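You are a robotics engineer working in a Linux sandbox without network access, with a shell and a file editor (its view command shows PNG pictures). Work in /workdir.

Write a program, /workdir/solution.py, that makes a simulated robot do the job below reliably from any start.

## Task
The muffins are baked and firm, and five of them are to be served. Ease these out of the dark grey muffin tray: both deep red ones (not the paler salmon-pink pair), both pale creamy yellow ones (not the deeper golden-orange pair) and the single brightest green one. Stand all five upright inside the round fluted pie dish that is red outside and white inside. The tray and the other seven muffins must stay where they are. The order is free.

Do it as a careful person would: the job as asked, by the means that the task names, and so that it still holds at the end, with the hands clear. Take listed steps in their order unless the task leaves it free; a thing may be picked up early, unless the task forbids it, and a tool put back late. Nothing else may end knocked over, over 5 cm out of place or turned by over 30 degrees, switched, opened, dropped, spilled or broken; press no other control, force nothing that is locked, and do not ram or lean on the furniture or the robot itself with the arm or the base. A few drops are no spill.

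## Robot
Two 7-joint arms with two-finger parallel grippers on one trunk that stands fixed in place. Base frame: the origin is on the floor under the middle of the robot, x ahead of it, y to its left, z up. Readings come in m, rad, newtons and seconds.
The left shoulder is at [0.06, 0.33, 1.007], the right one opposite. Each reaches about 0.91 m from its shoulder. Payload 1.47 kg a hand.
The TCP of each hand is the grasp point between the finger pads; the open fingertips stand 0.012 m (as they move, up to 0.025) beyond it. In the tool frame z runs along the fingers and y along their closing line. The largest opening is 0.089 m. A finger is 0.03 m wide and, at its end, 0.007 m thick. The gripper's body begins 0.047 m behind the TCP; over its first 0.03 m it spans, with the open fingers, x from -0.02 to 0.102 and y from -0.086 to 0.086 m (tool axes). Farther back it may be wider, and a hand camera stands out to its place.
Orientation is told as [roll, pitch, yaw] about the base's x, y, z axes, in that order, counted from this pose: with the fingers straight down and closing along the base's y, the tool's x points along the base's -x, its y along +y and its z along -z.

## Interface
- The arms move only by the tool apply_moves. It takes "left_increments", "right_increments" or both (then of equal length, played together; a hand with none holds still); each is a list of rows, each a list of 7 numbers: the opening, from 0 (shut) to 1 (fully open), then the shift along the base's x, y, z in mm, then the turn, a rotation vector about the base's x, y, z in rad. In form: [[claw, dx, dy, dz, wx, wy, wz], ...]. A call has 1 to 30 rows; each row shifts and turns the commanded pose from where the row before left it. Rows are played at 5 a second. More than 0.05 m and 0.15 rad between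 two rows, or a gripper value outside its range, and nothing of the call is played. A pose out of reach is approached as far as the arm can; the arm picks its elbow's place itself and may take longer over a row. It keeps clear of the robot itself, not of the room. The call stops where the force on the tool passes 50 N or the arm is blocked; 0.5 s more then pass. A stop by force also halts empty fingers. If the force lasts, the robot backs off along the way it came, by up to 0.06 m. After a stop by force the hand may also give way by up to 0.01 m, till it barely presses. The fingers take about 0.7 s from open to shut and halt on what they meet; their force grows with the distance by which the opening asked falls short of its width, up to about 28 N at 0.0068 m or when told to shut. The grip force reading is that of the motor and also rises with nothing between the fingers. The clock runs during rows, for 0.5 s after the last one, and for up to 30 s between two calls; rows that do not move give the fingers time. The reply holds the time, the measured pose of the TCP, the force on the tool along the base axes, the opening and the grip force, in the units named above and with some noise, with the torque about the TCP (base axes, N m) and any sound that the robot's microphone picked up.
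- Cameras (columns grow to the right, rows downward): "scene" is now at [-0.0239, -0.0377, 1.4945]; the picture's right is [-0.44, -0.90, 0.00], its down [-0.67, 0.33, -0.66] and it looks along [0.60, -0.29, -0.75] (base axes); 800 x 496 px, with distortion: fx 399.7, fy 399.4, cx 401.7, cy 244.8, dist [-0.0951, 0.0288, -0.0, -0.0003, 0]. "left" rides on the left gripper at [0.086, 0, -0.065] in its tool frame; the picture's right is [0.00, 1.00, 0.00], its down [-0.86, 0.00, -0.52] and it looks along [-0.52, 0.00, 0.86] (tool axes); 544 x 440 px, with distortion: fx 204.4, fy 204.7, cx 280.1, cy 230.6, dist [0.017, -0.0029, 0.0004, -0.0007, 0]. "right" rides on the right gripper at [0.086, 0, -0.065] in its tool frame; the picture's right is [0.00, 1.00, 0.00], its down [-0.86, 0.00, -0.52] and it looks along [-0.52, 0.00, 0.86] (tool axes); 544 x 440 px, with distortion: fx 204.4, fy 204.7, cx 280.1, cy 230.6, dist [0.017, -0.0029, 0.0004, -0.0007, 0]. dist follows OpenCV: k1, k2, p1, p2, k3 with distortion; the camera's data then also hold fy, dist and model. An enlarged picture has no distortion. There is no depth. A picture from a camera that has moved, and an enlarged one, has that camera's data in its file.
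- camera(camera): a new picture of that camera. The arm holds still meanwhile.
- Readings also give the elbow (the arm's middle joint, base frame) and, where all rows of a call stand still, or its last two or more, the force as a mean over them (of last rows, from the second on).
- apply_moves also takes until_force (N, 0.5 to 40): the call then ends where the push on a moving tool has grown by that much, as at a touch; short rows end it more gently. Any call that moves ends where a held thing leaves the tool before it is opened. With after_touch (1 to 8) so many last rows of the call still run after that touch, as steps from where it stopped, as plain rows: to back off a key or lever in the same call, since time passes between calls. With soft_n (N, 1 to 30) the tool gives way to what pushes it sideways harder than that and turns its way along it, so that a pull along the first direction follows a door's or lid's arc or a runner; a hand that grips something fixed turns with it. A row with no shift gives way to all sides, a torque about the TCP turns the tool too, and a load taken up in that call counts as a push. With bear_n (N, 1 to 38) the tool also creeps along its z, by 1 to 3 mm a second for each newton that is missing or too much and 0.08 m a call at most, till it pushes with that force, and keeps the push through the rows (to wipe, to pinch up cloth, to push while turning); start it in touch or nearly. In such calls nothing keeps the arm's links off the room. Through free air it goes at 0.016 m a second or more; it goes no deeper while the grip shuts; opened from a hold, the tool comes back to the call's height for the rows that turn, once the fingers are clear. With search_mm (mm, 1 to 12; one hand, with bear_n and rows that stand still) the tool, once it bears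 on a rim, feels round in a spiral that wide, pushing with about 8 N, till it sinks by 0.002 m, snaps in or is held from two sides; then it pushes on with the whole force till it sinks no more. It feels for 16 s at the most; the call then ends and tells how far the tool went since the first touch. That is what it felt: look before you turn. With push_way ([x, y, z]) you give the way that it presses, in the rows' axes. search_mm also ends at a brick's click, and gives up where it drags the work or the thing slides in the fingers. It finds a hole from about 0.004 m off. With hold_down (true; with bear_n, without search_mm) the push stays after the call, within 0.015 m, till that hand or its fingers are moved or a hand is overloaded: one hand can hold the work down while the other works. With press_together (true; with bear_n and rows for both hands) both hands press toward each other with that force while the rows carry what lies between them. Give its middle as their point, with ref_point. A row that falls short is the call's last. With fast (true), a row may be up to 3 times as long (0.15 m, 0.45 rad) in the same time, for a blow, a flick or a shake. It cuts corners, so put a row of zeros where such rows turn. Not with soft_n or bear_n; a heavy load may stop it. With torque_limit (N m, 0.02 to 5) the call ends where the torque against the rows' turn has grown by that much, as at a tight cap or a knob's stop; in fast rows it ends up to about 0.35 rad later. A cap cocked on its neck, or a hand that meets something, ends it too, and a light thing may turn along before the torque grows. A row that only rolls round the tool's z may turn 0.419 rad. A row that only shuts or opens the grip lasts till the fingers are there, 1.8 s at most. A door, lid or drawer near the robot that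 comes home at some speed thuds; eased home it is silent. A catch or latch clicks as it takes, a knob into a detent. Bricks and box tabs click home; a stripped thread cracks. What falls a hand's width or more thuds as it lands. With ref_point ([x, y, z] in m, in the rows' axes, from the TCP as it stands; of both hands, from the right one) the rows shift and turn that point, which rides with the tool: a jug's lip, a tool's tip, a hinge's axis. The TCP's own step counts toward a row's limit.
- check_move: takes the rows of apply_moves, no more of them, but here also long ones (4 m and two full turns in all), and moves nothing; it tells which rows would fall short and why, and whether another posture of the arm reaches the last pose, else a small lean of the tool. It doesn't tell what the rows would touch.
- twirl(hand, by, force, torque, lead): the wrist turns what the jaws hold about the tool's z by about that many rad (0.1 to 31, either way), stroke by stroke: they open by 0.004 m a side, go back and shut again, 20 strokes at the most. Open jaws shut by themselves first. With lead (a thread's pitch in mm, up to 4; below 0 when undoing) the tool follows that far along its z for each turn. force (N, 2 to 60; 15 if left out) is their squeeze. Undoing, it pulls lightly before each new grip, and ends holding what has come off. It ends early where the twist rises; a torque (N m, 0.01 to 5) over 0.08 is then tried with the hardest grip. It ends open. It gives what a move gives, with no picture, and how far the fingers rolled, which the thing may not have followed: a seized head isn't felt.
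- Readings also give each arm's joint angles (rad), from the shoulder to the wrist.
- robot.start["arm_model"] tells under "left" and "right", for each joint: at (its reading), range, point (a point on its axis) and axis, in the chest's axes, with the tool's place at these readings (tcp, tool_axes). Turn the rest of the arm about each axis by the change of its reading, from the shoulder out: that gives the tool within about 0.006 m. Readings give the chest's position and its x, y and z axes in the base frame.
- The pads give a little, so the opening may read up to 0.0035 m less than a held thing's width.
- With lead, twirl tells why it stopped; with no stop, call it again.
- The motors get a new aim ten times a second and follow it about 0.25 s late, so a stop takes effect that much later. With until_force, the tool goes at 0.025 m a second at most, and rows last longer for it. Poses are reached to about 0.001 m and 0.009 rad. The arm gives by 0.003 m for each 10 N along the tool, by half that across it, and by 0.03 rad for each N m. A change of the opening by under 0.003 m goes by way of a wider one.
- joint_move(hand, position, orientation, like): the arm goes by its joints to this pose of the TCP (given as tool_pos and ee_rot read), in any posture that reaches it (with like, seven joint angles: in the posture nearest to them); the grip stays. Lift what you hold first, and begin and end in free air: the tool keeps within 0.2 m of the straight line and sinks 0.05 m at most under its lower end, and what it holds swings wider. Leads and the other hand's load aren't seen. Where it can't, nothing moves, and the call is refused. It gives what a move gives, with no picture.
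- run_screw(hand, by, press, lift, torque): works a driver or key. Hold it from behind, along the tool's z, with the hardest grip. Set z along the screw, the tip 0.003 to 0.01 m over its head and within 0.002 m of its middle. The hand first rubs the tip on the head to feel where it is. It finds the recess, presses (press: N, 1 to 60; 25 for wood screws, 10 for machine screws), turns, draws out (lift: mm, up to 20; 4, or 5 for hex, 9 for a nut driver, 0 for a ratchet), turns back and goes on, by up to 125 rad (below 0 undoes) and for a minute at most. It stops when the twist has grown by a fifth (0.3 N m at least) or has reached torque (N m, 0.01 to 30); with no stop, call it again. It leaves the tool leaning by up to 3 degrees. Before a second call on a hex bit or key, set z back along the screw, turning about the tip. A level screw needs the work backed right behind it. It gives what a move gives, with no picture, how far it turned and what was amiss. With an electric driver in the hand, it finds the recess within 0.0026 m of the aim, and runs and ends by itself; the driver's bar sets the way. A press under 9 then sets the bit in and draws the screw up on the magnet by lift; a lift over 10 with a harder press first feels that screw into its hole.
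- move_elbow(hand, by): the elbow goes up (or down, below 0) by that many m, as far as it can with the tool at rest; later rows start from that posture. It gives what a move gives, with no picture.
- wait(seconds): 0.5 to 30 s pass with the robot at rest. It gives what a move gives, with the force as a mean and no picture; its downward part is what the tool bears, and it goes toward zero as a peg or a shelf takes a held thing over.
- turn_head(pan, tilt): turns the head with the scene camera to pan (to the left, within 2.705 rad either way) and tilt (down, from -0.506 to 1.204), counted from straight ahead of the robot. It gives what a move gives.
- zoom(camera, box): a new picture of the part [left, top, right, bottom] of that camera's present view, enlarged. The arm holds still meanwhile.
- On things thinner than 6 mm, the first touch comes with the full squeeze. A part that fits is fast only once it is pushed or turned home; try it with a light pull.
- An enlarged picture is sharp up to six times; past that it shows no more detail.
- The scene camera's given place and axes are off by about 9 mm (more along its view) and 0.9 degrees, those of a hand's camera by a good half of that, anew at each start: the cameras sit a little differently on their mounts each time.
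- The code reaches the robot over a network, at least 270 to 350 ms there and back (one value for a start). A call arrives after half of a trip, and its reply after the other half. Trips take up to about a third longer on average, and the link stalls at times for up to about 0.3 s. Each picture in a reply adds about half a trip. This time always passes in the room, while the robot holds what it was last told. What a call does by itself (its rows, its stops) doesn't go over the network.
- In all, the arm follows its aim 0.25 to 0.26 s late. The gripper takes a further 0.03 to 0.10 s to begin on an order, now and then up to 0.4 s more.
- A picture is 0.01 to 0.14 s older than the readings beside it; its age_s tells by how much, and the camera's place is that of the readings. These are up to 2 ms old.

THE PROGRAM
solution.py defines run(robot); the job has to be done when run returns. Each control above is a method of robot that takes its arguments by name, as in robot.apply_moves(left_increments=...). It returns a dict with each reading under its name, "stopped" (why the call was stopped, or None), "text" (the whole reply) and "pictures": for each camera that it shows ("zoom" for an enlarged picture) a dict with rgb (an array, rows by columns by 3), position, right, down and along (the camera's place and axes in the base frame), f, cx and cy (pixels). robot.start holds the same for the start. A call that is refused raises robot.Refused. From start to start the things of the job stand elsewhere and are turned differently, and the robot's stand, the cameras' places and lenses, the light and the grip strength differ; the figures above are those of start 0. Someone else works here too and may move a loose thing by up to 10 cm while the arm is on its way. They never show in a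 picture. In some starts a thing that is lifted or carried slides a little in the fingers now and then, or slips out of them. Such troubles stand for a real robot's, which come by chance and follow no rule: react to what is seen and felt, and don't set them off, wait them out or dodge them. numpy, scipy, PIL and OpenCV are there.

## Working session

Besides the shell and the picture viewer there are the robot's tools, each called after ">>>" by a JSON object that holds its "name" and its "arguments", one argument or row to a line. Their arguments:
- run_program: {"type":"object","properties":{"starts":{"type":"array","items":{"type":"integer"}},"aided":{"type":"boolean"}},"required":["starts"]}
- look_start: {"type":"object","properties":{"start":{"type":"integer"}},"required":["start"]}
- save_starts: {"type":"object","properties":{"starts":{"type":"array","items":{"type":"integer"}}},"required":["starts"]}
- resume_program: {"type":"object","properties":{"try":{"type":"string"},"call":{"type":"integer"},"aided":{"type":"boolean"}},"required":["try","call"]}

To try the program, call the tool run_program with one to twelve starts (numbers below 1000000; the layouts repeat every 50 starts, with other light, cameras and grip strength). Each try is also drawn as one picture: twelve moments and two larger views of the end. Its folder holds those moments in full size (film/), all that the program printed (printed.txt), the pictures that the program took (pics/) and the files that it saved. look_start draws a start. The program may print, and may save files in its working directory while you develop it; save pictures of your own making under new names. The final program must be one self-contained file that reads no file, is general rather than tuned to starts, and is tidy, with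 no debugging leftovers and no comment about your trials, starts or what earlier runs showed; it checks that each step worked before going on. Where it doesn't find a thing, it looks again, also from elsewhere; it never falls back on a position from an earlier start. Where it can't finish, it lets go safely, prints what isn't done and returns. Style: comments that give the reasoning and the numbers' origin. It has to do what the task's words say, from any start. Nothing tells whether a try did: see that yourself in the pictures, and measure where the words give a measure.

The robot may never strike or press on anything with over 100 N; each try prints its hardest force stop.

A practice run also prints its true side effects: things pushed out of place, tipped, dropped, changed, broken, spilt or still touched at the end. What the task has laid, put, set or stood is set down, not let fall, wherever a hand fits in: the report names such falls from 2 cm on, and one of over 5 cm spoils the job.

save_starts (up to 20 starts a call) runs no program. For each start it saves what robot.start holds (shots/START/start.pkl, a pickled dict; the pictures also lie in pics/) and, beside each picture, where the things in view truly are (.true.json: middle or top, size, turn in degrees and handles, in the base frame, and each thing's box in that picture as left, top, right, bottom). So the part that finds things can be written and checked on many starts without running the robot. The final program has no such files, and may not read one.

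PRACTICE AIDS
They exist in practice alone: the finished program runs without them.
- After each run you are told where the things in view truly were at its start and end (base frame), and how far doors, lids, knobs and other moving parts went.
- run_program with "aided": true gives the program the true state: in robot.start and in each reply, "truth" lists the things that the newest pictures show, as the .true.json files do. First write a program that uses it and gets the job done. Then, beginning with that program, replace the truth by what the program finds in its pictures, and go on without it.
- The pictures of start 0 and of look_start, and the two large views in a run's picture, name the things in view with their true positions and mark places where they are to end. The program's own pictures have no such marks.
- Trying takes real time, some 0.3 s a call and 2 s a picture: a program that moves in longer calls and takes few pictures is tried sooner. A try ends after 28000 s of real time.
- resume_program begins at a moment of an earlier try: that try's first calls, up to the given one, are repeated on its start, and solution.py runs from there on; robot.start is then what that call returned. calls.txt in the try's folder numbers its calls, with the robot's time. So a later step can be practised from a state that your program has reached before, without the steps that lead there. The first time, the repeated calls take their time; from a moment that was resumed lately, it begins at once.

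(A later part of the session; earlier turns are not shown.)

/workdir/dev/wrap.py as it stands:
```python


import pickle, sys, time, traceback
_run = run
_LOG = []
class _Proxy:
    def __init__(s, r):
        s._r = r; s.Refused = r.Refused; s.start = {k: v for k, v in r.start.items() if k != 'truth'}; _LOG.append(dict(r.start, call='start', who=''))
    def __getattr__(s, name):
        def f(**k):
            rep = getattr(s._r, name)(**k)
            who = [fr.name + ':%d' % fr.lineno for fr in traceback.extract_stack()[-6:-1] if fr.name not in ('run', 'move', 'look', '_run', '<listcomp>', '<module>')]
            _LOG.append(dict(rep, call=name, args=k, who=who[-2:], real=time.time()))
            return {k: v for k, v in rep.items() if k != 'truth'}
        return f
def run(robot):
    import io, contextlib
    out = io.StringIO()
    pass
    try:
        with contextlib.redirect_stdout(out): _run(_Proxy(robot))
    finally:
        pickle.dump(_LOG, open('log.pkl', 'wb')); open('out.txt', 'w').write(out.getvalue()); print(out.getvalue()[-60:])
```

```bash
cd /workdir; ls; ls dev runs; wc -l dev/p1.py dev/p2.py dev/p3.py dev/wrap.py; cat dev/p1.py
```

```text
dev
pics
runs
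shots
solution.py
start0
dev:
an.py
cal.pkl
dishpics.pkl
e1.py
e10.py
e11.py
e12.py
e13.py
e2.py
e3.py
e4.py
e5.py
e6.py
e7.py
e8.py
e9.py
lib.py
m.png
mont.py
p1.py
p1_017.py
p2.py
p2_017.py
p3.py
p3_013.py
p3_017.py
r12.py
r9.py
states.pkl
summ.py
summ2.py
t1.py
t10.py
t11.py
t12.py
t13.py
t14.py
t15.py
t16.py
t17.py
t18.py
t19.py
t2.py
t3.py
t4.py
t5.py
t6.py
t7.py
t8.py
t9.py
v0.py
v1.py
v2.py
var.py
wrap.py

runs:
003_start0
004_start7
005_start7
006_start7
007_start7
008_start12
008_start7
009_start12
009_start7
010_start1
010_start10
010_start14
010_start16
010_start3
010_start6
010_start8
010_start9
011_start0
011_start12
011_start18
011_start2
011_start21
011_start27
011_start33
011_start5
011_start7
011_start8
012_start0
012_start1
012_start10
012_start12
012_start16
012_start27
012_start3
012_start36
012_start4
012_start7
013_start11
013_start13
013_start14
013_start15
013_start17
013_start18
013_start19
013_start2
013_start5
013_start6
013_start8
013_start9
014_start1
014_start17
014_start18
014_start2
014_start21
014_start22
014_start36
014_start4
015_start1
015_start17
015_start18
015_start2
015_start21
015_start22
015_start36
015_start4
016_start20
016_start24
016_start25
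016_start26
016_start29
016_start38
017_start128
017_start2
017_start20
017_start217
017_start318
017_start423
017_start530
017_start631
017_start732
017_start837
018_start1
018_start13
018_start15
018_start19
018_start2
018_start4
018_start5
018_start9
019_start1
019_start13
019_start15
019_start19
019_start2
019_start4
019_start5
019_start9
  423 dev/p1.py
   99 dev/p2.py
  395 dev/p3.py
   23 dev/wrap.py
  940 total
"""Serve five muffins: ease them out of the tray and stand them in the pie dish.

The right hand does the work, guided by its own camera. The head camera only tells it
roughly where the tray and the dish are.

A muffin sits sunk in its cup with a gap of 4 mm round it, and a finger is 7 mm thick
and 30 mm wide. So the hand leans by 45 degrees and works just one corner of each finger
into the gap. That pinch is too shallow for a carry, so the muffin is first stood on the
tray's top, between four cups, and taken again low on its wall. The muffins keep a dent
where they are squeezed; the fingers therefore close to set widths and never fully.

Places in the horizontal plane are complex numbers, x + iy, in the base frame.
Lengths are in metres, the hand's angles in degrees.
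"""
from collections import Counter, namedtuple
from itertools import combinations

import cv2
import numpy as np
from scipy.ndimage import gaussian_filter, gaussian_filter1d
from scipy.optimize import least_squares
from scipy.spatial.transform import Rotation

# Measured sizes of the things.
PITCH = 0.0835       # from cup to cup of the 4 x 3 tray; a cup's mouth has a radius of 0.035
MUFFIN_R = 0.031     # at the rim of the paper case; 0.022 at the foot
RIM_HEIGHT = 0.026   # of that rim over the foot; the dome rises 0.012 more
RIM_SUNK = 0.0015    # of that rim under the tray's top, while the muffin is in its cup
DISH_R = 0.127       # mean radius of the fluted rim
DISH_FLOOR_R = 0.098
DISH_DEPTH = 0.038
CELLS = np.array([complex(i - 1.5, j - 1) for j in range(3) for i in range(4)])  # cups, in pitches

# From the robot's data.
SHOULDER = complex(0.06, -0.33)
FULL_OPEN = 0.0888
CAMERA_AT = np.array([0.086, 0.0, -0.065])  # the hand camera's place and axes in the tool frame
CAMERA_AXES = np.array([[0.0, 1.0, 0.0], [-0.8555, 0.0, -0.5178], [-0.5178, 0.0, 0.8555]])
CAMERA_TILT = 31  # at this lean of the hand its camera looks straight down


# ---------------------------------------------------------------------------- geometry

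def reach(opening):
    """Measured distance from the TCP to the fingertips, which swing forward as they close."""
    return np.interp(opening, [0.0, 0.0443, 0.0532, 0.0619, 0.071, 0.0801, 0.0888],
                     [0.0243, 0.0236, 0.0225, 0.0207, 0.0185, 0.0159, 0.0124])


def xyz(place, z):
    place = np.asarray(place)
    return np.stack([place.real, place.imag, np.broadcast_to(z, place.shape)], -1)


def direction(degrees):
    return np.exp(1j * np.radians(degrees))


def ring(count):
    return direction(np.arange(count) * 360 / count)


def grid(middle, half, step):
    steps = np.arange(-half, half + step / 2, step)
    return middle + steps[:, None] + 1j * steps[None, :]


def distance_to(places, others):
    """For each place, how far off the nearest of the others is."""
    return np.abs(np.asarray(places)[..., None] - np.array(others, complex)).min(-1, initial=np.inf)


def similarity(source, target):
    """Least-squares factor and offset with target = factor * source + offset."""
    spread = source - source.mean()
    factor = np.vdot(spread, target - target.mean()) / np.vdot(spread, spread).real
    return factor, target.mean() - factor * source.mean()


def fit_circle(points, centre, radius, slack):
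    """Robust circle through edge points: centre, radius and which points lie on it."""
    def errors(c):
        return np.abs(points - complex(c[0], c[1])) - c[2]
    c = least_squares(errors, [centre.real, centre.imag, radius],
                      loss="cauchy", f_scale=slack / 2, x_scale=slack).x
    return complex(c[0], c[1]), c[2], np.abs(errors(c)) < slack


def fit_lattice(spots):
    """Best 4 x 3 lattice through the spots: spots on it, its middle, its step along the long side.

    The step may be a quarter off the pitch, since the spots' height is only guessed.
    """
    best = (0, 0.0, None, None)
    for origin in spots:
        for step in spots - origin:
            if not 0.75 * PITCH < abs(step) < 1.3 * PITCH:
                continue
            start = origin
            for _ in range(2):
                cell = (spots - start) / step
                index = np.rint(cell)
                on = (np.abs(cell - index) < 0.2) & (np.abs(index) < 3.7)  # 3.6: the diagonal
                if on.sum() < 4:
                    break
                step, start = similarity(index[on], spots[on])
            else:
                middles = -CELLS
                misses = np.abs(cell[:, None, None] - middles[:, None] - CELLS).min(0)
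                counts = (misses < 0.2).sum(1)
                k = counts.argmax()
                fit = (counts[k], -np.minimum(misses[k], 0.2).sum(), start + middles[k] * step, step)
                best = max(best, fit, key=lambda f: f[:2])
    return best[0], best[2], best[3]


# ---------------------------------------------------------------------------- pictures

class View:
    """A picture that is read at places on a horizontal plane; what it can't see reads NaN."""

    def __init__(self, picture, mount=np.zeros(6), opening=None):
        self.picture = picture
        self.lens = np.array([[picture["f"], 0, picture["cx"]],
                              [0, picture.get("fy", picture["f"]), picture["cy"]], [0, 0, 1.0]])
        self.dist = np.array(picture.get("dist", np.zeros(5)), float)
        self.rgb = np.asarray(picture["rgb"], np.float32) + 4.0  # keeps ratios tame in the dark
        self.correct(mount)
        if opening is not None:
            self.rgb[self._gripper(opening, mount)] = np.nan

    def correct(self, mount):
        """Allow for the camera's seat: a shift and a rotation vector in its own axes."""
        axes = np.array([self.picture[k] for k in ("right", "down", "along")], float)
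        self.origin = np.array(self.picture["position"], float) + mount[:3] @ axes
        self.axes = Rotation.from_rotvec(mount[3:]).as_matrix() @ axes

    def _gripper(self, opening, mount):
        """Pixels that show the hand itself: both fingers, their links and the body below them."""
        mask = np.zeros(self.rgb.shape[:2], np.uint8)
        turn = Rotation.from_rotvec(mount[3:]).as_matrix()
        y, z = opening / 2, reach(opening)
        finger = [(y, z), (y + 0.007, z), (y, z - 0.04), (y + 0.016, z - 0.035)]
        link = [(y + 0.003, z - 0.04), (y + 0.018, z - 0.035), (y + 0.04, z - 0.068), (y - 0.002, -0.047)]
        for side in (-1, 1):
            for part in (finger, link):
                corners = np.array([(x, side * y, z) for y, z in part for x in (-0.015, 0.015)])
                local = ((corners - CAMERA_AT) @ CAMERA_AXES.T - mount[:3]) @ turn.T
                image = (local / local[:, 2:]) @ self.lens[:2].T
                cv2.fillConvexPoly(mask, cv2.convexHull(image.astype(np.int32)), 1)
        mask[int(self.lens[1, 2] + 0.75 * self.lens[1, 1]):] = 1
        return cv2.dilate(mask, np.ones((7, 7), np.uint8)) > 0

    def pixels(self, place, z):
        """OpenCV's lens model; it only holds near the picture, so far rays are sent outside it."""
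        local = (xyz(place, z) - self.origin) @ self.axes.T
        depth = np.maximum(local[..., 2], 1e-6)
        x, y = local[..., 0] / depth, local[..., 1] / depth
        r2 = np.minimum(x * x + y * y, 4.0)
        k1, k2, p1, p2, k3 = self.dist
        gain = 1 + r2 * (k1 + r2 * (k2 + r2 * k3))
        u = self.lens[0, 0] * (x * gain + 2 * p1 * x * y + p2 * (r2 + 2 * x * x)) + self.lens[0, 2]
        v = self.lens[1, 1] * (y * gain + p1 * (r2 + 2 * y * y) + 2 * p2 * x * y) + self.lens[1, 2]
        return np.where((r2 < 4.0)[..., None], np.stack([u, v], -1), -99.0)

    def colours(self, place, z):
        uv = self.pixels(np.atleast_2d(place), z).astype(np.float32)
        rgb = cv2.remap(self.rgb, uv, None, cv2.INTER_LINEAR, borderValue=(np.nan,) * 3)
        return rgb.reshape(np.shape(place) + (3,))

    def shifted(self, place, z, new_z):
        """Where the ray through a place at height z is at height new_z."""
        foot = complex(*self.origin[:2])
        return foot + (place - foot) * (self.origin[2] - new_z) / (self.origin[2] - z)

    def by_size(self, place, z, seen_size, true_size):
        """True place and height of a thing of known size that was read at a guessed height."""
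        true_z = self.origin[2] - (self.origin[2] - z) * true_size / seen_size
        return self.shifted(place, z, true_z), true_z


# Colours are compared as ratios, which shade and exposure leave alone, and only with other
# colours from the same camera, which share its cast.

def tint(rgb):
    """Green and blue against red, as logarithms."""
    return np.log(rgb[..., 1:] / rgb[..., :1])


def warmth(rgb):
    """Every muffin has less blue than red or green; the grey tray and the white dish have not."""
    return rgb[..., :2].max(-1) - rgb[..., 2]


def brightness(rgb):
    return np.log(rgb.max(-1))


def whiteness(rgb):
    return np.log(rgb.min(-1))


def dome_colours(view, place, z):
    """Colours of the inner part of the dome of a muffin whose rim is at height z."""
    return view.colours(place + np.outer(ring(16), [0.006, 0.011, 0.015, 0.019]).ravel(), z + 0.006)


def tint_at(view, place, z):
    tints = tint(dome_colours(view, place, z))
    seen = np.isfinite(tints).all(1)
    return np.median(tints[seen], 0) if seen.mean() > 0.4 else np.full(2, np.nan)


def alike(tints, colour):
    """Muffins of one kind stay within 0.11 of their mean tint, wherever they stand."""
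    return np.linalg.norm(tints - colour, axis=-1) < 0.15


def around(image, radius, step, count):
    """The image of a grid as read at `count` points on a circle round each of its places."""
    pad = int(radius / step) + 2
    padded = cv2.copyMakeBorder(image, pad, pad, pad, pad, cv2.BORDER_CONSTANT, value=(np.nan,) * 3)
    rows, cols = image.shape[:2]
    offsets = np.rint(ring(count) * radius / step) + pad * (1 + 1j)
    return np.stack([padded[int(o.real):int(o.real) + rows, int(o.imag):int(o.imag) + cols] for o in offsets])


def peaks(places, score, apart, least, most):
    """Up to `most` places with the best scores over `least`, no two nearer than `apart`."""
    score = np.nan_to_num(score, nan=-np.inf)
    found = []
    while len(found) < most and score.max() > least:
        found.append(places.flat[score.argmax()])
        score[np.abs(places - found[-1]) < apart] = -np.inf
    return np.array(found, complex)


def patches(places, mask, radius):
    """Middles of the parts of a grid's mask that hold a circle of this radius."""
    step = abs(places[0, 1] - places[0, 0])
    solid = cv2.morphologyEx(mask.astype(np.uint8), cv2.MORPH_CLOSE, np.ones((3, 3), np.uint8))
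    depth = cv2.GaussianBlur(cv2.distanceTransform(solid, cv2.DIST_L2, 5) * step, (5, 5), 0)
    return peaks(places, depth, 0.04, radius, 16)


Circle = namedtuple("Circle", "centre radius on seen")  # on, seen: shares of the whole round


def outline(view, centre, z, feature, radius, spans, slack, rays=48):
    """The circle where a feature of the colour falls most steeply outward, or None.

    It is sought within each of the spans of the last guess in turn; slack is how far
    an edge point may be off the circle.
    """
    for span in spans:
        radii = radius + np.linspace(-span, span, 41)
        profile = feature(view.colours(centre + ring(rays)[:, None] * radii, z))
        seen = np.isfinite(profile).all(1)
        smoothing = 0.7 * slack / (radii[1] - radii[0])
        at = gaussian_filter1d(profile[seen], smoothing, axis=1, order=1, mode="nearest").argmin(1)
        good = (at > 0) & (at < len(radii) - 1)
        if good.sum() < rays / 4:
            return None
        points = centre + ring(rays)[seen][good] * radii[at[good]]
        centre, radius, on = fit_circle(points, centre, radius, slack)
    return Circle(centre, radius, on.sum() / rays, seen.mean())


# ---------------------------------------------------------------------------- muffins

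def spots_on_dark(view, middle, half, z):
    """Rough places of muffins in the tray: warm 15 mm round, grey metal 40 mm round."""
    step = 0.003
    places = grid(middle, half, step)
    warm = np.maximum(warmth(cv2.GaussianBlur(view.colours(places, z), (3, 3), 0)), 0)
    inside = around(warm, 0.015, step, 8)
    outside = np.nan_to_num(around(warm, 0.040, step, 16))
    score = (inside.min(0) - np.sort(outside, 0)[-3]) / np.nanmedian(view.rgb)
    score = cv2.GaussianBlur(np.nan_to_num(np.maximum(score, 0)), (0, 0), 1.5)
    return peaks(places, score, 0.045, 0.02, 24)


def muffin_in_cup(view, guess, z):
    """Exact place of a muffin that sits straight in its dark cup, or None."""
    found = outline(view, guess, z, brightness, MUFFIN_R, (0.009, 0.004), 0.0012)
    if found and found.on > 0.6 and abs(found.radius - MUFFIN_R) < 0.004:
        return found.centre


def standing_muffin(view, guess, z):
    """Exact place of a muffin that stands upright with its rim at height z, or None.

    Its edge shows by warmth on white and by brightness on darker ground; the slack allows
    for the fingers' dents. One on its side is not round, one 25 mm too high looks 4 mm
    too large, and an upturned one shows smooth paper where a dome's crust varies by 4 % or more.
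    """
    for feature in (lambda rgb: warmth(np.log(rgb)), brightness):
        found = outline(view, guess, z, feature, MUFFIN_R, (0.012, 0.006), 0.002)
        if (found and found.on > max(0.35, 0.62 * found.seen) and abs(found.radius - MUFFIN_R) < 0.003
                and abs(found.centre - guess) < 0.015):
            crust = brightness(view.colours(grid(found.centre, 0.01, 0.002), z + 0.01))
            return found.centre if np.std(crust) > 0.018 else None


def roundness(view, places, z, colour):
    """How clearly, from 0 to 1, a muffin of this tint has its rim at height z round each place of a grid.

    The tint alone won't do: wood has the yellow ones' tint and an empty cup mirrors a
    muffin's. So the dome must be bright too, and the colour must change all round it.
    """
    step = abs(places[0, 1] - places[0, 0])
    rgb = view.colours(places, z)
    logs = np.log(rgb)
    change = around(logs, MUFFIN_R - 0.006, step, 24) - around(logs, MUFFIN_R + 0.003, step, 24)
    edge = np.minimum(np.linalg.norm(change, axis=-1) / 0.3, 1)
    dome = cv2.GaussianBlur(rgb, (9, 9), 3)
    fits = alike(tint(dome), colour) & (dome.max(-1) > 0.8 * np.nanmedian(view.rgb))
    return fits * np.nansum(edge, 0) / np.maximum(np.isfinite(edge).sum(0), 20)


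def stray_muffin(views, middle, z, colour, known):
    """Place and rim height of a roughly upright muffin on which two views agree, or None."""
    places = grid(middle, 0.19, 0.0025)
    levels = z + np.arange(-0.035, 0.04, 0.005)  # from standing on the counter to on the tray's top
    scores = [np.minimum(*(roundness(view, places, level, colour) for view in views)) for level in levels]
    scores = gaussian_filter(np.array(scores), 1.0, mode="nearest")
    scores[:, distance_to(places, known) < 0.025] = 0
    k, i, j = np.unravel_index(scores.argmax(), scores.shape)
    if scores.max() > 0.84:  # a wire rack or a gap between things has edges for up to 0.8 of a round
        return places[i, j], levels[k]


def calibrate(views, places, z):
    """The camera's seat, the muffins' places, their rims' height and the pixels left over.

    The fingers must meet a 4 mm gap, and the camera's given pose is off by about 5 mm and
    0.009 rad. Views with the wrist turned and leaned differently pin that error down.
    """
    def errors(q):
        misses = [q[:6] / ([0.005] * 3 + [0.009] * 3), (q[7:] - guess[7:]) / 0.05]
        for view, (which, pixels) in zip(views, sightings):
            view.correct(q[:6])
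            misses.append((view.pixels((q[7::2] + 1j * q[8::2])[which], q[6]) - pixels).ravel() / grain)
        return np.concatenate(misses)

    grain = 0.5  # pixels by which an outline's centre may be off
    q = guess = np.concatenate([np.zeros(6), [z], np.column_stack([places.real, places.imag]).ravel()])
    for rough in (True, False):
        sightings = []
        for view in views:
            starts = places
            if rough:
                spots = np.append(spots_on_dark(view, places.mean(), 0.25, z), np.inf)
                nearest = spots[np.abs(spots[:, None] - places).argmin(0)]
                starts = np.where(np.abs(nearest - places) < 0.03, nearest, places)
            fits = [muffin_in_cup(view, start, z) for start in starts]
            which = [k for k, fit in enumerate(fits) if fit]
            if len(which) < 5:
                return q[:6], places, z, np.inf
            sightings.append((which, view.pixels(np.array([fits[k] for k in which]), z)))
        q = least_squares(errors, q, loss="soft_l1", f_scale=2.0, x_scale=0.001).x
        places, z = q[7::2] + 1j * q[8::2], q[6]
    left_over = errors(q)[len(q) - 1:] * grain
    return q[:6], places, z, np.sqrt(np.mean(left_over ** 2))


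def choose(tints):
    """The cups of the wanted muffins by kind, or None if the colours don't part clearly.

    Only the order counts, which no colour cast changes. From the least green to the most:
    two deep red, two pink, four orange or yellow, three dull green, the bright green one.
    The two creamy yellow ones have more blue than the orange pair.
    """
    order = np.argsort(tints[:, 0])
    warm = order[4:8][np.argsort(tints[order[4:8], 1])]
    gaps = [*np.diff(tints[order, 0])[[1, 3, 7, 10]], tints[warm[2], 1] - tints[warm[1], 1]]
    if np.isfinite(tints).all() and min(gaps) > 0.03:
        return {"red": list(order[:2]), "yellow": list(warm[2:]), "green": [order[-1]]}


# ---------------------------------------------------------------------------- the dish

def dish_rims(view, middle, half, z):
    """Circles of the dish's size that are white just inside and darker just outside, best first."""
    step = 0.005
    places = grid(middle, half + DISH_R, step)
    rgb = cv2.GaussianBlur(view.colours(places, z), (3, 3), 0)
    white = whiteness(rgb)
    inside = np.where(brightness(rgb) - white > 0.45, -np.inf, white)  # more colour than any cast gives
    edge = around(inside, DISH_R - 0.009, step, 40) - around(white, DISH_R + 0.011, step, 40)
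    edge = np.clip(edge, -0.15, 0.4) / 0.4  # clipped, so that no short stretch outvotes the rest
    score = np.nansum(edge, 0) / np.maximum(np.isfinite(edge).sum(0), 16)
    for guess in peaks(places, cv2.GaussianBlur(score, (3, 3), 0), 0.06, 0.4, 4):
        found = outline(view, guess, z, whiteness, DISH_R, (0.018, 0.009), 0.004, rays=96)  # flutes: 4 mm
        if found and found.on > max(0.3, 0.7 * found.seen) and abs(found.radius - DISH_R) < 0.012:
            yield found


def red_dish(view, middle, half, z):
    """Centre of such a rim with a red wall under its near side, in a slanting view, or None."""
    for level in (z, z - 0.025, z + 0.025):
        for found in dish_rims(view, middle, half, level):
            centre, rim_z = view.by_size(found.centre, level, found.radius, DISH_R)
            toward = complex(*view.origin[:2]) - centre
            rays = toward / abs(toward) * direction(np.linspace(-50, 50, 15))
            wall = view.colours(centre + rays[:, None] * (DISH_R + np.linspace(0, 0.02, 11)), rim_z)
            if (tint(wall)[..., 0] < -0.6).any(1).mean() > 0.5:  # wood is no lower than -0.35
                return centre


def things_in_dish(view, centre, z):
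    """Place of each muffin in the dish, and whether it stands upright on the floor.

    Five muffins cover a third of the dish, so the median colour is its own white. Against
    that the palest dome has a warmth of 0.16 and the dish itself one of under 0.05.
    """
    places = grid(centre, DISH_R, 0.002)
    rgb = cv2.GaussianBlur(view.colours(places, z), (5, 5), 0)
    within = (np.abs(places - centre) < DISH_R - 0.01) & np.isfinite(rgb).all(-1)
    white = np.median(rgb[within] / rgb[within][:, :1], 0)
    for guess in patches(places, within & (warmth(np.log(rgb / white)) > 0.09), 0.012):
        place = standing_muffin(view, guess, z)
        yield place or guess, bool(place) and abs(place - centre) < DISH_FLOOR_R - 0.02
```

```bash
cd /workdir; cat dev/p2.py; cat dev/wrap.py
```

```text
# ---------------------------------------------------------------------------- the arm

LEAN = 45  # puts the corners of the square fingertips lowest

# place and z are those of the point midway between the fingertips. They point toward
# the heading, lean by so much from straight down, and close across the heading.
Pose = namedtuple("Pose", "place z heading lean opening")


def tool_axes(heading, lean):
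    return Rotation.from_euler("ZY", [heading, -lean], degrees=True).as_matrix() @ np.diag([1.0, -1.0, -1.0])


def fingertip(opening, lean):
    """A pose's point in the tool frame: the tips' middle when upright, their low corner at full lean."""
    return np.array([-0.015 * lean / LEAN, 0.0, reach(opening)])


def heading_at(place):
    """Away from the shoulder; near it more to the left, so that the arm need not fold tightly."""
    offset = place - SHOULDER
    return np.degrees(np.angle(offset)) + np.interp(abs(offset), [0.45, 0.62], [50, 0])


class Arm:
    """The right arm and its camera."""

    def __init__(self, robot):
        self.robot = robot
        self.mount = np.zeros(6)
        self._read(robot.start)
        self.pose = self._measured(FULL_OPEN)

    def _read(self, reply):
        self.tcp = np.array(reply["right_tool_pos"], float)
        self.axes = Rotation.from_euler("xyz", reply["right_ee_rot"]).as_matrix() @ np.diag([-1.0, 1.0, -1.0])
        self.opening = reply["right_opening"]
        self.grip = reply["right_gripper_force"]
        self.stopped = reply.get("stopped")
        self.aim = self.tcp, self.axes

    def _measured(self, opening_asked):
        # The wrist starts at a heading of 180 and has room to turn down from there, not up.
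        heading = (np.degrees(np.arctan2(self.axes[0, 1], -self.axes[1, 1])) + 135) % 360 - 135
        lean = np.degrees(np.arcsin(self.axes[2, 0]))
        x, y, z = self.tcp + self.axes @ fingertip(self.opening, lean)
        return Pose(complex(x, y), z, heading, lean, opening_asked)

    def move(self, *waypoints, pace=0.04, rest=0, pressing=False, **options):
        """Go straight through the waypoints and tell whether the last one was reached.

        A waypoint holds the fields of the pose that change, and perhaps its own pace (the
        way per row). `rest` still rows follow. With `pressing` the arm ends under load, so
        the next move goes on from where it was sent and not from where it stands.
        """
        poses = [self.pose]
        for change in waypoints:
            start = poses[-1]
            goal = start._replace(**{k: v for k, v in change.items() if k != "pace"})
            way = np.hypot(abs(goal.place - start.place), goal.z - start.z)
            turn = np.hypot(goal.heading - start.heading, goal.lean - start.lean)
            count = int(np.ceil(max(way / change.get("pace", pace), turn / 7.5, 1) - 1e-6))
            poses += [Pose(*(a + (b - a) * k / count for a, b in zip(start[:4], goal)), goal.opening)
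                      for k in range(1, count + 1)]
        rows, (tcp, axes) = [], self.aim
        for pose in poses[1:] + poses[-1:] * rest:
            new_axes = tool_axes(pose.heading, pose.lean)
            new_tcp = xyz(pose.place, pose.z) - new_axes @ fingertip(pose.opening, pose.lean)
            shift, turn = new_tcp - tcp, Rotation.from_matrix(new_axes @ axes.T).as_rotvec()
            parts = int(max(np.linalg.norm(shift) / 0.049, np.linalg.norm(turn) / 0.149)) + 1  # a row's limits
            rows += [[pose.opening / FULL_OPEN, *(np.append(shift * 1000, turn) / parts).tolist()]] * parts
            tcp, axes = new_tcp, new_axes
        for first in range(0, len(rows), 30):
            self._read(self.robot.apply_moves(right_increments=rows[first:first + 30], **options))
            if self.stopped:
                break
        arrived = not self.stopped and np.linalg.norm(self.tcp - tcp) < 0.007  # it gives 0.003 m per 10 N
        self.pose = poses[-1] if arrived else self._measured(poses[-1].opening)
        if arrived and pressing:
            self.aim = tcp, axes
        return arrived

    def holding(self):
        """A muffin pushes back with 0.7 to 3 N, empty fingers read under 0.3; a low reading is taken again."""
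        if self.grip < 0.5:
            self.move(rest=2)
        return self.grip >= 0.5

    def look(self):
        return View(self.robot.camera(camera="right")["pictures"]["right"], self.mount, self.opening)

    def look_at(self, place, z, heading, lean, distance):
        """Aim the camera at a point. A pose that falls short still gives a true view."""
        x, y, z = xyz(place, z) + tool_axes(heading, lean) @ (
            fingertip(FULL_OPEN, lean) - CAMERA_AT - distance * CAMERA_AXES[2])
        self.move(Pose(complex(x, y), z, heading, lean, FULL_OPEN)._asdict())
        return self.look()


import pickle, sys, time, traceback
_run = run
_LOG = []
class _Proxy:
    def __init__(s, r):
        s._r = r; s.Refused = r.Refused; s.start = {k: v for k, v in r.start.items() if k != 'truth'}; _LOG.append(dict(r.start, call='start', who=''))
    def __getattr__(s, name):
        def f(**k):
            rep = getattr(s._r, name)(**k)
            who = [fr.name + ':%d' % fr.lineno for fr in traceback.extract_stack()[-6:-1] if fr.name not in ('run', 'move', 'look', '_run', '<listcomp>', '<module>')]
            _LOG.append(dict(rep, call=name, args=k, who=who[-2:], real=time.time()))
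            return {k: v for k, v in rep.items() if k != 'truth'}
        return f
def run(robot):
    import io, contextlib
    out = io.StringIO()
    pass
    try:
        with contextlib.redirect_stdout(out): _run(_Proxy(robot))
    finally:
        pickle.dump(_LOG, open('log.pkl', 'wb')); open('out.txt', 'w').write(out.getvalue()); print(out.getvalue()[-60:])
```

```bash
cd /workdir; cat dev/p3.py
```

```text
# ---------------------------------------------------------------------------- the job

WANTED = Counter(red=2, yellow=2, green=1)

WIDE = 0.064         # opening that just clears a muffin
HOLD = 0.047         # opening for the carry: 3 mm a side into the wall, at about 1.5 N
GRIP_HEIGHT = 0.011  # of the fingertips over the muffin's foot; on the tray this clears the other domes
HOVER = 0.043        # of the fingertips over the tray's top: above a muffin that stands on it
CARRY = 0.038        # the same with a muffin in hand: its foot is then 15 mm above the domes
RING = 0.063         # five muffins on this circle are 12 mm apart and 13 mm from the dish's wall

# The pinch, row by row: depth under the tray's top and opening, in mm. The cup is a cone, so
# the fingers must close as they sink; smaller steps than 3 mm would open them first. They end
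# at 44 mm, about 2 N: any wider and the muffin may creep out. The tray sinks a little on its
# soft pad, which keeps the push near 4 N. On their way in the fingers press the muffin down;
# easing them off twice lets it spring up between them, for a grip 4 mm deeper.
ENTRY = [(1, 61), (2, 61), (3, 55.5), (3, 55.5), (6, 55.5), (8, 52), (10, 52), (12, 48.5), (13, 48.5)] + [(15, 44)] * 3
RESEAT = [(12, 53)] * 3 + [(14, 49.5), (15, 49.5)] + [(16, 44)] * 3
PINCH_TURNS = [0, -12, 8, -20, 0]  # each new try at a cup comes from another side
STRAY_TRIES = 3                    # for each kind of muffin


class GiveUp(Exception):
    """The job cannot be carried on."""


class Job:
    def __init__(self, robot):
        self.robot = robot
        self.arm = Arm(robot)
        self.home = self.arm.pose
        self.cups = self.tints = None  # of the twelve muffins, in the order of CELLS
        self.rim_z = self.top = None   # heights of their rims and of the tray's top
        self.colours = {}              # mean tint of each wanted kind
        self.waiting = {}              # kind of the wanted muffin in each cup that still holds one
        self.emptied = set()
        self.dish = self.dish_z = None  # centre and height of its rim
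        self.in_dish = []               # (place, kind); no kind unless it is a wanted muffin, upright
        self.tries = Counter()          # by cup, and for strays by kind

    # ------------------------------------------------------------------------ finding things

    def head_views(self, first):
        """Pictures from the head, across the counter, with the arm moved out of the way if need be."""
        if first:
            yield View(self.robot.start["pictures"]["scene"])
        aside = self.home._replace(place=self.home.place - 0.25j, z=self.home.z + 0.08)
        for pose in (self.arm.pose, self.home, aside):
            self.arm.move(pose._asdict())
            for pan in (-0.6, -1.1, 0.0, 0.6):
                self.robot.turn_head(pan=pan, tilt=0.75)
                yield View(self.robot.camera(camera="scene")["pictures"]["scene"])

    def spot_tray(self, first):
        """The tray's rough middle and height; its pitch gives the scale."""
        def views():
            yield View(self.robot.start["pictures"]["right"], opening=self.arm.opening) if first else self.arm.look()
            yield from self.head_views(first)

        level = self.robot.start["chest position"][2]  # a guess at the height of work on a counter
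        for view in views():
            count, middle, step = fit_lattice(spots_on_dark(view, SHOULDER + 0.5, 0.7, level))
            if count >= 7:
                return view.by_size(middle, level, abs(step), PITCH)
        raise GiveUp("the muffin tray was not found")

    def clear_left_hand(self, middle):
        """The right hand works up to 0.25 m left of the tray's middle; the idle left one keeps 0.42 m off."""
        shift = min(middle.imag + 0.42 - self.robot.start["left_tool_pos"][1], 0.3)
        if shift > 0.01:
            self.robot.apply_moves(left_increments=[[1, 0, shift * 1000 / 10, 0, 0, 0, 0]] * 10)

    def survey(self):
        """Calibrate the hand's camera on the full tray and pick the five muffins."""
        middle, z = self.spot_tray(first=True)
        self.clear_left_hand(middle)
        for attempt in range(4):
            facing = heading_at(middle)
            stands = [(170, 8, 0.27), ((170 + facing) / 2, 20, 0.25), (facing, CAMERA_TILT, 0.29), (facing, LEAN, 0.19)]
            views = [self.arm.look_at(middle, z, heading, lean, distance + 0.01 * attempt)
                     for heading, lean, distance in stands]
            count, found, step = fit_lattice(spots_on_dark(views[2], middle, 0.35, z))
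            if count < 7:
                middle, z = self.spot_tray(first=False)
                continue
            middle = found
            mount, places, level, error = calibrate(views, middle + step * CELLS, z)
            if error > 0.5:  # pixels; more means that the tray did not stay put between the views
                continue
            tints = np.nanmedian([[tint_at(view, place, level) for place in places] for view in views], 0)
            chosen = choose(tints)
            if chosen:
                self.arm.mount, self.cups, self.tints = mount, places, tints
                self.rim_z, self.top = level, level + RIM_SUNK
                self.colours = {kind: tints[cups].mean(0) for kind, cups in chosen.items()}
                self.waiting = {cup: kind for kind, cups in chosen.items() for cup in cups}
                return
        raise GiveUp("the twelve muffins could not be told apart")

    def track_tray(self, view):
        """Bring the cups' places up to date from the muffins in view; their tints tell which is which."""
        fits = (muffin_in_cup(view, spot, self.rim_z) for spot in spots_on_dark(view, self.cups.mean(), 0.3, self.rim_z))
        seen = [(place, tint_at(view, place, self.rim_z)) for place in fits if place]
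        pairs = np.array([(self.cups[k], place) for k in range(12) for place, colour in seen
                          if np.linalg.norm(colour - self.tints[k]) < 0.12]).reshape(-1, 2)
        best = np.zeros(len(pairs), bool)
        for a, b in combinations(pairs, 2):
            # Two pairs fix a shift and a turn. A muffin has 4 mm of play in its cup.
            if abs(a[0] - b[0]) > 0.05 and abs(abs(a[0] - b[0]) - abs(a[1] - b[1])) < 0.004:
                turn = np.exp(1j * np.angle((a[1] - b[1]) / (a[0] - b[0])))
                agree = np.abs((pairs[:, 0] - a[0]) * turn + a[1] - pairs[:, 1]) < 0.005
                best = max(best, agree, key=np.sum)
        unmoved = np.abs(pairs[:, 0] - pairs[:, 1]) < 0.008
        if unmoved.sum() >= max(2, best.sum()):
            best = unmoved
        elif best.sum() < 4:  # too few to believe in a move, since each colour comes twice
            return False
        source, target = pairs[best].T
        turn = np.exp(1j * np.angle(similarity(source, target)[0]))
        self.cups = (self.cups - source.mean()) * turn + target.mean()
        return True

    def look_over_tray(self):
        for shift, distance in [(0, 0.29), (0.06, 0.34), (-0.06j, 0.34), (0.06j, 0.34)]:
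            middle = self.cups.mean() + shift
            if self.track_tray(self.arm.look_at(middle, self.top, heading_at(middle), CAMERA_TILT, distance)):
                return
        raise GiveUp("the tray is no longer to be seen")

    def spot_dish(self, first):
        """The dish's rough place; only the head's slanting view shows its red outside."""
        self.look_over_tray()
        for view in self.head_views(first):
            found = red_dish(view, self.cups.mean(), 0.8, self.top)
            if found:
                self.dish, self.dish_z = found, self.top - 0.012  # its rim is that much lower than the tray's top
                return
        raise GiveUp("the pie dish was not found")

    def kind_of(self, colour):
        return next((kind for kind, mean in self.colours.items() if alike(colour, mean)), None)

    def look_in_dish(self):
        """Measure the dish from above, and see what stands in it."""
        for _ in range(5):
            view = self.arm.look_at(self.dish, self.dish_z, heading_at(self.dish), 35, 0.25)
            rim = next(dish_rims(view, self.dish, 0.2, self.dish_z), None)
            if not rim:
                self.spot_dish(first=False)
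                continue
            aimed_at = self.dish
            self.dish, self.dish_z = view.by_size(rim.centre, self.dish_z, rim.radius, DISH_R)
            if abs(self.dish - aimed_at) < 0.035:  # else the fingers may hide a part of it
                z = self.dish_z - DISH_DEPTH + RIM_HEIGHT
                self.in_dish = [(place, self.kind_of(tint_at(view, place, z)) if upright else None)
                                for place, upright in things_in_dish(view, self.dish, z)]
                return
        raise GiveUp("the pie dish could not be seen from above")

    def missing(self):
        return WANTED - Counter(kind for _, kind in self.in_dish)

    # ------------------------------------------------------------------------ out of the tray

    def junction(self, cup):
        """The flat of the tray between four cups, this one among them, nearest to the tray's middle."""
        step, middle = similarity(CELLS, self.cups)
        corners = [CELLS[cup] + 0.5 * complex(i, j) for i in (-1, 1) for j in (-1, 1)]
        places = [middle + step * cell for cell in corners if abs(cell.real) < 1.2 and abs(cell.imag) < 0.7]
        return min(places, key=lambda place: abs(place - middle) + 0.1 * abs(place - self.dish))

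    def hover_over_cup(self, cup, turn):
        """Bring the fingers over a cup. Gives the place to pinch at, or None if its muffin is gone."""
        for _ in range(4):
            # The tray overhangs its pad. With a heading past 50 degrees the push on a corner cup tips it.
            heading = min(heading_at(self.cups[cup]), 50) + turn
            arrived = self.arm.move(Pose(self.cups[cup], self.top + HOVER, heading, LEAN, WIDE)._asdict())
            view = self.arm.look()
            if not self.track_tray(view):
                self.look_over_tray()
            elif arrived and abs(self.cups[cup] - self.arm.pose.place) < 0.012:
                # One that sits askew has no clean outline; the pinch then aims at the cup itself.
                place = muffin_in_cup(view, self.cups[cup], self.rim_z) or self.cups[cup]
                lit = np.nanmedian(dome_colours(view, place, self.rim_z).max(-1)) > np.nanmedian(view.rgb)
                return place if lit and alike(tint_at(view, place, self.rim_z), self.tints[cup]) else None
        raise GiveUp("the hand could not be brought over the tray")

    def ease_out(self, cup, place):
        """Pinch the muffin and stand it on the tray's top. Gives its place there, or None."""
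        arm, top = self.arm, self.top
        arm.move(dict(place=place, z=top + 0.004), pace=0.015, rest=1)
        pinch = [dict(z=top - depth / 1000, opening=opening / 1000) for depth, opening in ENTRY + 2 * RESEAT]
        if not arm.move(*pinch, pressing=True, until_force=15):  # the fingers missed the gap
            arm.move(dict(opening=0.054), dict(z=top + 0.004), dict(z=top + HOVER, opening=WIDE), pace=0.005)
            return None
        # Its foot hangs 19 mm under the fingertips, so it crosses the tray's top 11 mm up.
        arm.move(dict(z=top, pace=0.0045), dict(z=top + 0.030, pace=0.01),
                 dict(place=self.junction(cup), pace=0.02), dict(z=top + 0.020, pace=0.005))
        arm.move(dict(opening=WIDE))
        view, z = arm.look(), top + RIM_HEIGHT
        found = standing_muffin(view, arm.pose.place, z)
        if found and alike(tint_at(view, found, z), self.tints[cup]):
            return found
        arm.move(dict(z=top + HOVER), pace=0.012)
        return None

    def close_and_lift(self):
        self.arm.move(dict(opening=HOLD), rest=2)
        self.arm.move(dict(z=self.arm.pose.z + 0.008, pace=0.004), dict(z=self.top + CARRY, pace=0.015))
        if self.arm.holding():
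            return True
        self.let_go()
        return False

    def fetch_from(self, cup):
        """Take the muffin of this cup in hand, and tell whether that worked."""
        turn = PINCH_TURNS[self.tries[cup]]
        self.tries[cup] += 1
        place = self.hover_over_cup(cup, turn)
        standing = place and self.ease_out(cup, place)
        if place and not standing and self.hover_over_cup(cup, turn):
            return False  # still in its cup
        del self.waiting[cup]
        self.emptied.add(cup)
        if not standing:
            return False  # astray
        self.arm.move(dict(place=standing, z=self.top + GRIP_HEIGHT), pace=0.006)
        return self.close_and_lift()

    # ------------------------------------------------------------------------ muffins astray

    def find_stray(self, kind):
        """Sweep the way from the tray to the dish; each two neighbouring views give the depth."""
        self.look_over_tray()
        tray = self.cups.mean()
        along = (self.dish - tray) / abs(self.dish - tray)
        known = [self.cups[k] for k in range(12) if k not in self.emptied]
        known += [place for place, served in self.in_dish if served]
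        views = []
        for way in np.arange(-0.1, abs(self.dish - tray) + 0.15, 0.1):
            middle = tray + way * along + 0.03 * (self.tries[kind] - 1)  # each search from elsewhere
            views.append(self.arm.look_at(middle, self.top, heading_at(middle), CAMERA_TILT, 0.26))
            if len(views) > 1:
                found = stray_muffin(views[-2:], middle - 0.05 * along, self.rim_z, self.colours[kind], known)
                if found:
                    return found
        return None

    def roomy_headings(self, place, z):
        """Headings for a grip on a stray muffin, those with the most room for the fingers first."""
        turns = np.arange(-45, 46, 15)
        headings = heading_at(place) + turns
        fingers = place + np.outer(direction(headings), [0.04j, -0.04j])
        neighbours = [other for other, _ in self.in_dish if abs(other - place) > 0.02]
        rooms = [distance_to(fingers, self.dish + (DISH_R - 0.012) * ring(48)),  # the wall, half way up
                 distance_to(fingers, neighbours) - MUFFIN_R]
        if z < self.top:  # beside the tray, whose edge is 0.05 m from the outer cups
            rooms.append(distance_to(fingers, self.cups) - 0.05)
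        room = np.minimum(np.min(rooms, (0, 2)), 0.02)
        return headings[np.argsort(0.00001 * np.abs(turns) - room)]

    def fetch_stray(self, kind):
        """Take up a muffin that is neither in its cup nor upright in the dish, and tell whether that worked."""
        arm, attempt = self.arm, self.tries[kind]
        self.tries[kind] += 1
        found = self.find_stray(kind)
        if not found:
            return False
        place, z = found
        cup = np.abs(self.cups - place).argmin()
        if cup in self.emptied and abs(self.cups[cup] - place) < 0.015 and z < self.top + RIM_HEIGHT / 2:
            self.emptied.remove(cup)  # it has dropped into a cup and must be eased out again
            self.waiting[cup], self.tints[cup] = kind, self.colours[kind]
            return False
        # Leaning by only 30 degrees, the gripper's body stays above the tray even when the tips are on the counter.
        arm.move(Pose(place, self.top + 0.06, self.roomy_headings(place, z)[attempt], 30, 0.075)._asdict())
        place = standing_muffin(arm.look(), place, z)
        if not place:
            return False
        arm.move(dict(place=place), dict(z=z - RIM_HEIGHT + GRIP_HEIGHT - 0.003, pace=0.005), until_force=3)
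        if arm.pose.z > z - 0.007:  # a finger met something before it was well under the rim
            arm.move(dict(z=self.top + 0.06))
            return False
        return self.close_and_lift()

    # ------------------------------------------------------------------------ into the dish

    def free_spot(self, heading):
        """The next place in the dish.

        Of the rings of five places that fit what is there, the roomiest is taken, and it is
        filled from the far side, so that the hand never reaches over a muffin.
        """
        taken = [place for place, _ in self.in_dish]
        best = None
        for turn in range(-36, 36, 2):
            spots = self.dish + RING * direction(heading + turn) * ring(5)[[0, 1, 4, 2, 3]]
            room = np.minimum(distance_to(spots, taken), 2 * MUFFIN_R + 0.012)
            free = room > 2 * MUFFIN_R + 0.004
            score = (free.sum(), room[free].sum() - 0.00003 * abs(turn))
            if free.any() and (best is None or score > best[0]):
                best = score, spots[free][0]
        if best:
            return best[1]
        spots = grid(self.dish, RING, 0.003).ravel()
        spots = spots[np.abs(spots - self.dish) < RING]
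        return spots[distance_to(spots, taken).argmax()]

    def lower_onto(self, ground):
        """Lower the muffin till it bears, and tell whether it did so on the ground at this height.

        That comes at GRIP_HEIGHT, give or take 8 mm; on another muffin it comes 30 mm sooner.
        """
        self.arm.move(dict(z=ground - 0.003), pace=0.005, until_force=2)
        return self.arm.pose.z < ground + 2 * GRIP_HEIGHT

    def let_go(self):
        """Open just enough to clear the dented muffin, and rise straight off it."""
        z = self.arm.pose.z
        self.arm.move(dict(opening=WIDE - 0.002), {}, {}, dict(z=z + 0.03, pace=0.012),
                      dict(z=max(z + 0.03, self.top + HOVER)))

    def put_back(self):
        """Stand the muffin in hand on the middle of the tray."""
        for _ in range(2):
            place = self.junction(np.abs(CELLS).argmin())
            self.arm.move(dict(z=self.top + CARRY), dict(place=place, heading=min(heading_at(place), 50)), pace=0.035)
            self.track_tray(self.arm.look())
        self.lower_onto(self.top)
        self.let_go()

    def set_in_dish(self):
        """Stand the muffin in hand in the dish, or else back on the tray. The next look shows how it went."""
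        arm = self.arm
        for _ in range(6):
            heading = heading_at(self.dish)
            spot = self.free_spot(heading)
            arrived = arm.move(dict(z=self.top + CARRY), dict(place=spot, heading=heading), pace=0.035)
            if not arm.holding():
                self.let_go()
                return
            rim = next(dish_rims(arm.look(), self.dish, 0.15, self.dish_z), None)
            if not rim:
                break
            shift = rim.centre - self.dish
            if abs(shift) > 0.008:  # more than this close view is off by: the dish has been moved
                self.dish += shift
                self.in_dish = [(place + shift, kind) for place, kind in self.in_dish]
            elif arrived and self.lower_onto(self.dish_z - DISH_DEPTH):
                self.let_go()
                return
            else:
                self.in_dish.append((spot, None))
        self.put_back()

    # ------------------------------------------------------------------------ the whole

    def work(self):
        self.survey()
        self.spot_dish(first=True)
        # The outermost muffin goes last: by then the tray is lighter on its side and won't tip under the pinch.
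        light_side = CELLS[list(self.waiting)].mean()
        while True:
            self.look_in_dish()
            missing = self.missing()
            astray = [kind for kind in missing - Counter(self.waiting.values()) if self.tries[kind] < STRAY_TRIES]
            cups = [cup for cup, kind in self.waiting.items() if kind in missing and self.tries[cup] < len(PINCH_TURNS)]
            if astray:
                in_hand = self.fetch_stray(astray[0])
            elif cups:
                in_hand = self.fetch_from(min(cups, key=lambda c: (self.tries[c], (CELLS[c] / light_side).real)))
            else:
                return
            if in_hand:
                self.set_in_dish()

    def withdraw(self):
        if self.arm.pose.opening <= HOLD and self.arm.holding():
            self.put_back()
        self.arm.move(dict(z=self.arm.pose.z + 0.05))


def run(robot):
    job = Job(robot)
    try:
        job.work()
    except (GiveUp, robot.Refused) as reason:
        print("Stopped:", reason)
        job.withdraw()
    for kind, count in job.missing().items():
        print(f"Not done: {count} {kind} muffin(s) not seen upright in the dish.")
    if not job.missing():
        print("Done: all five muffins stand in the dish.")
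```

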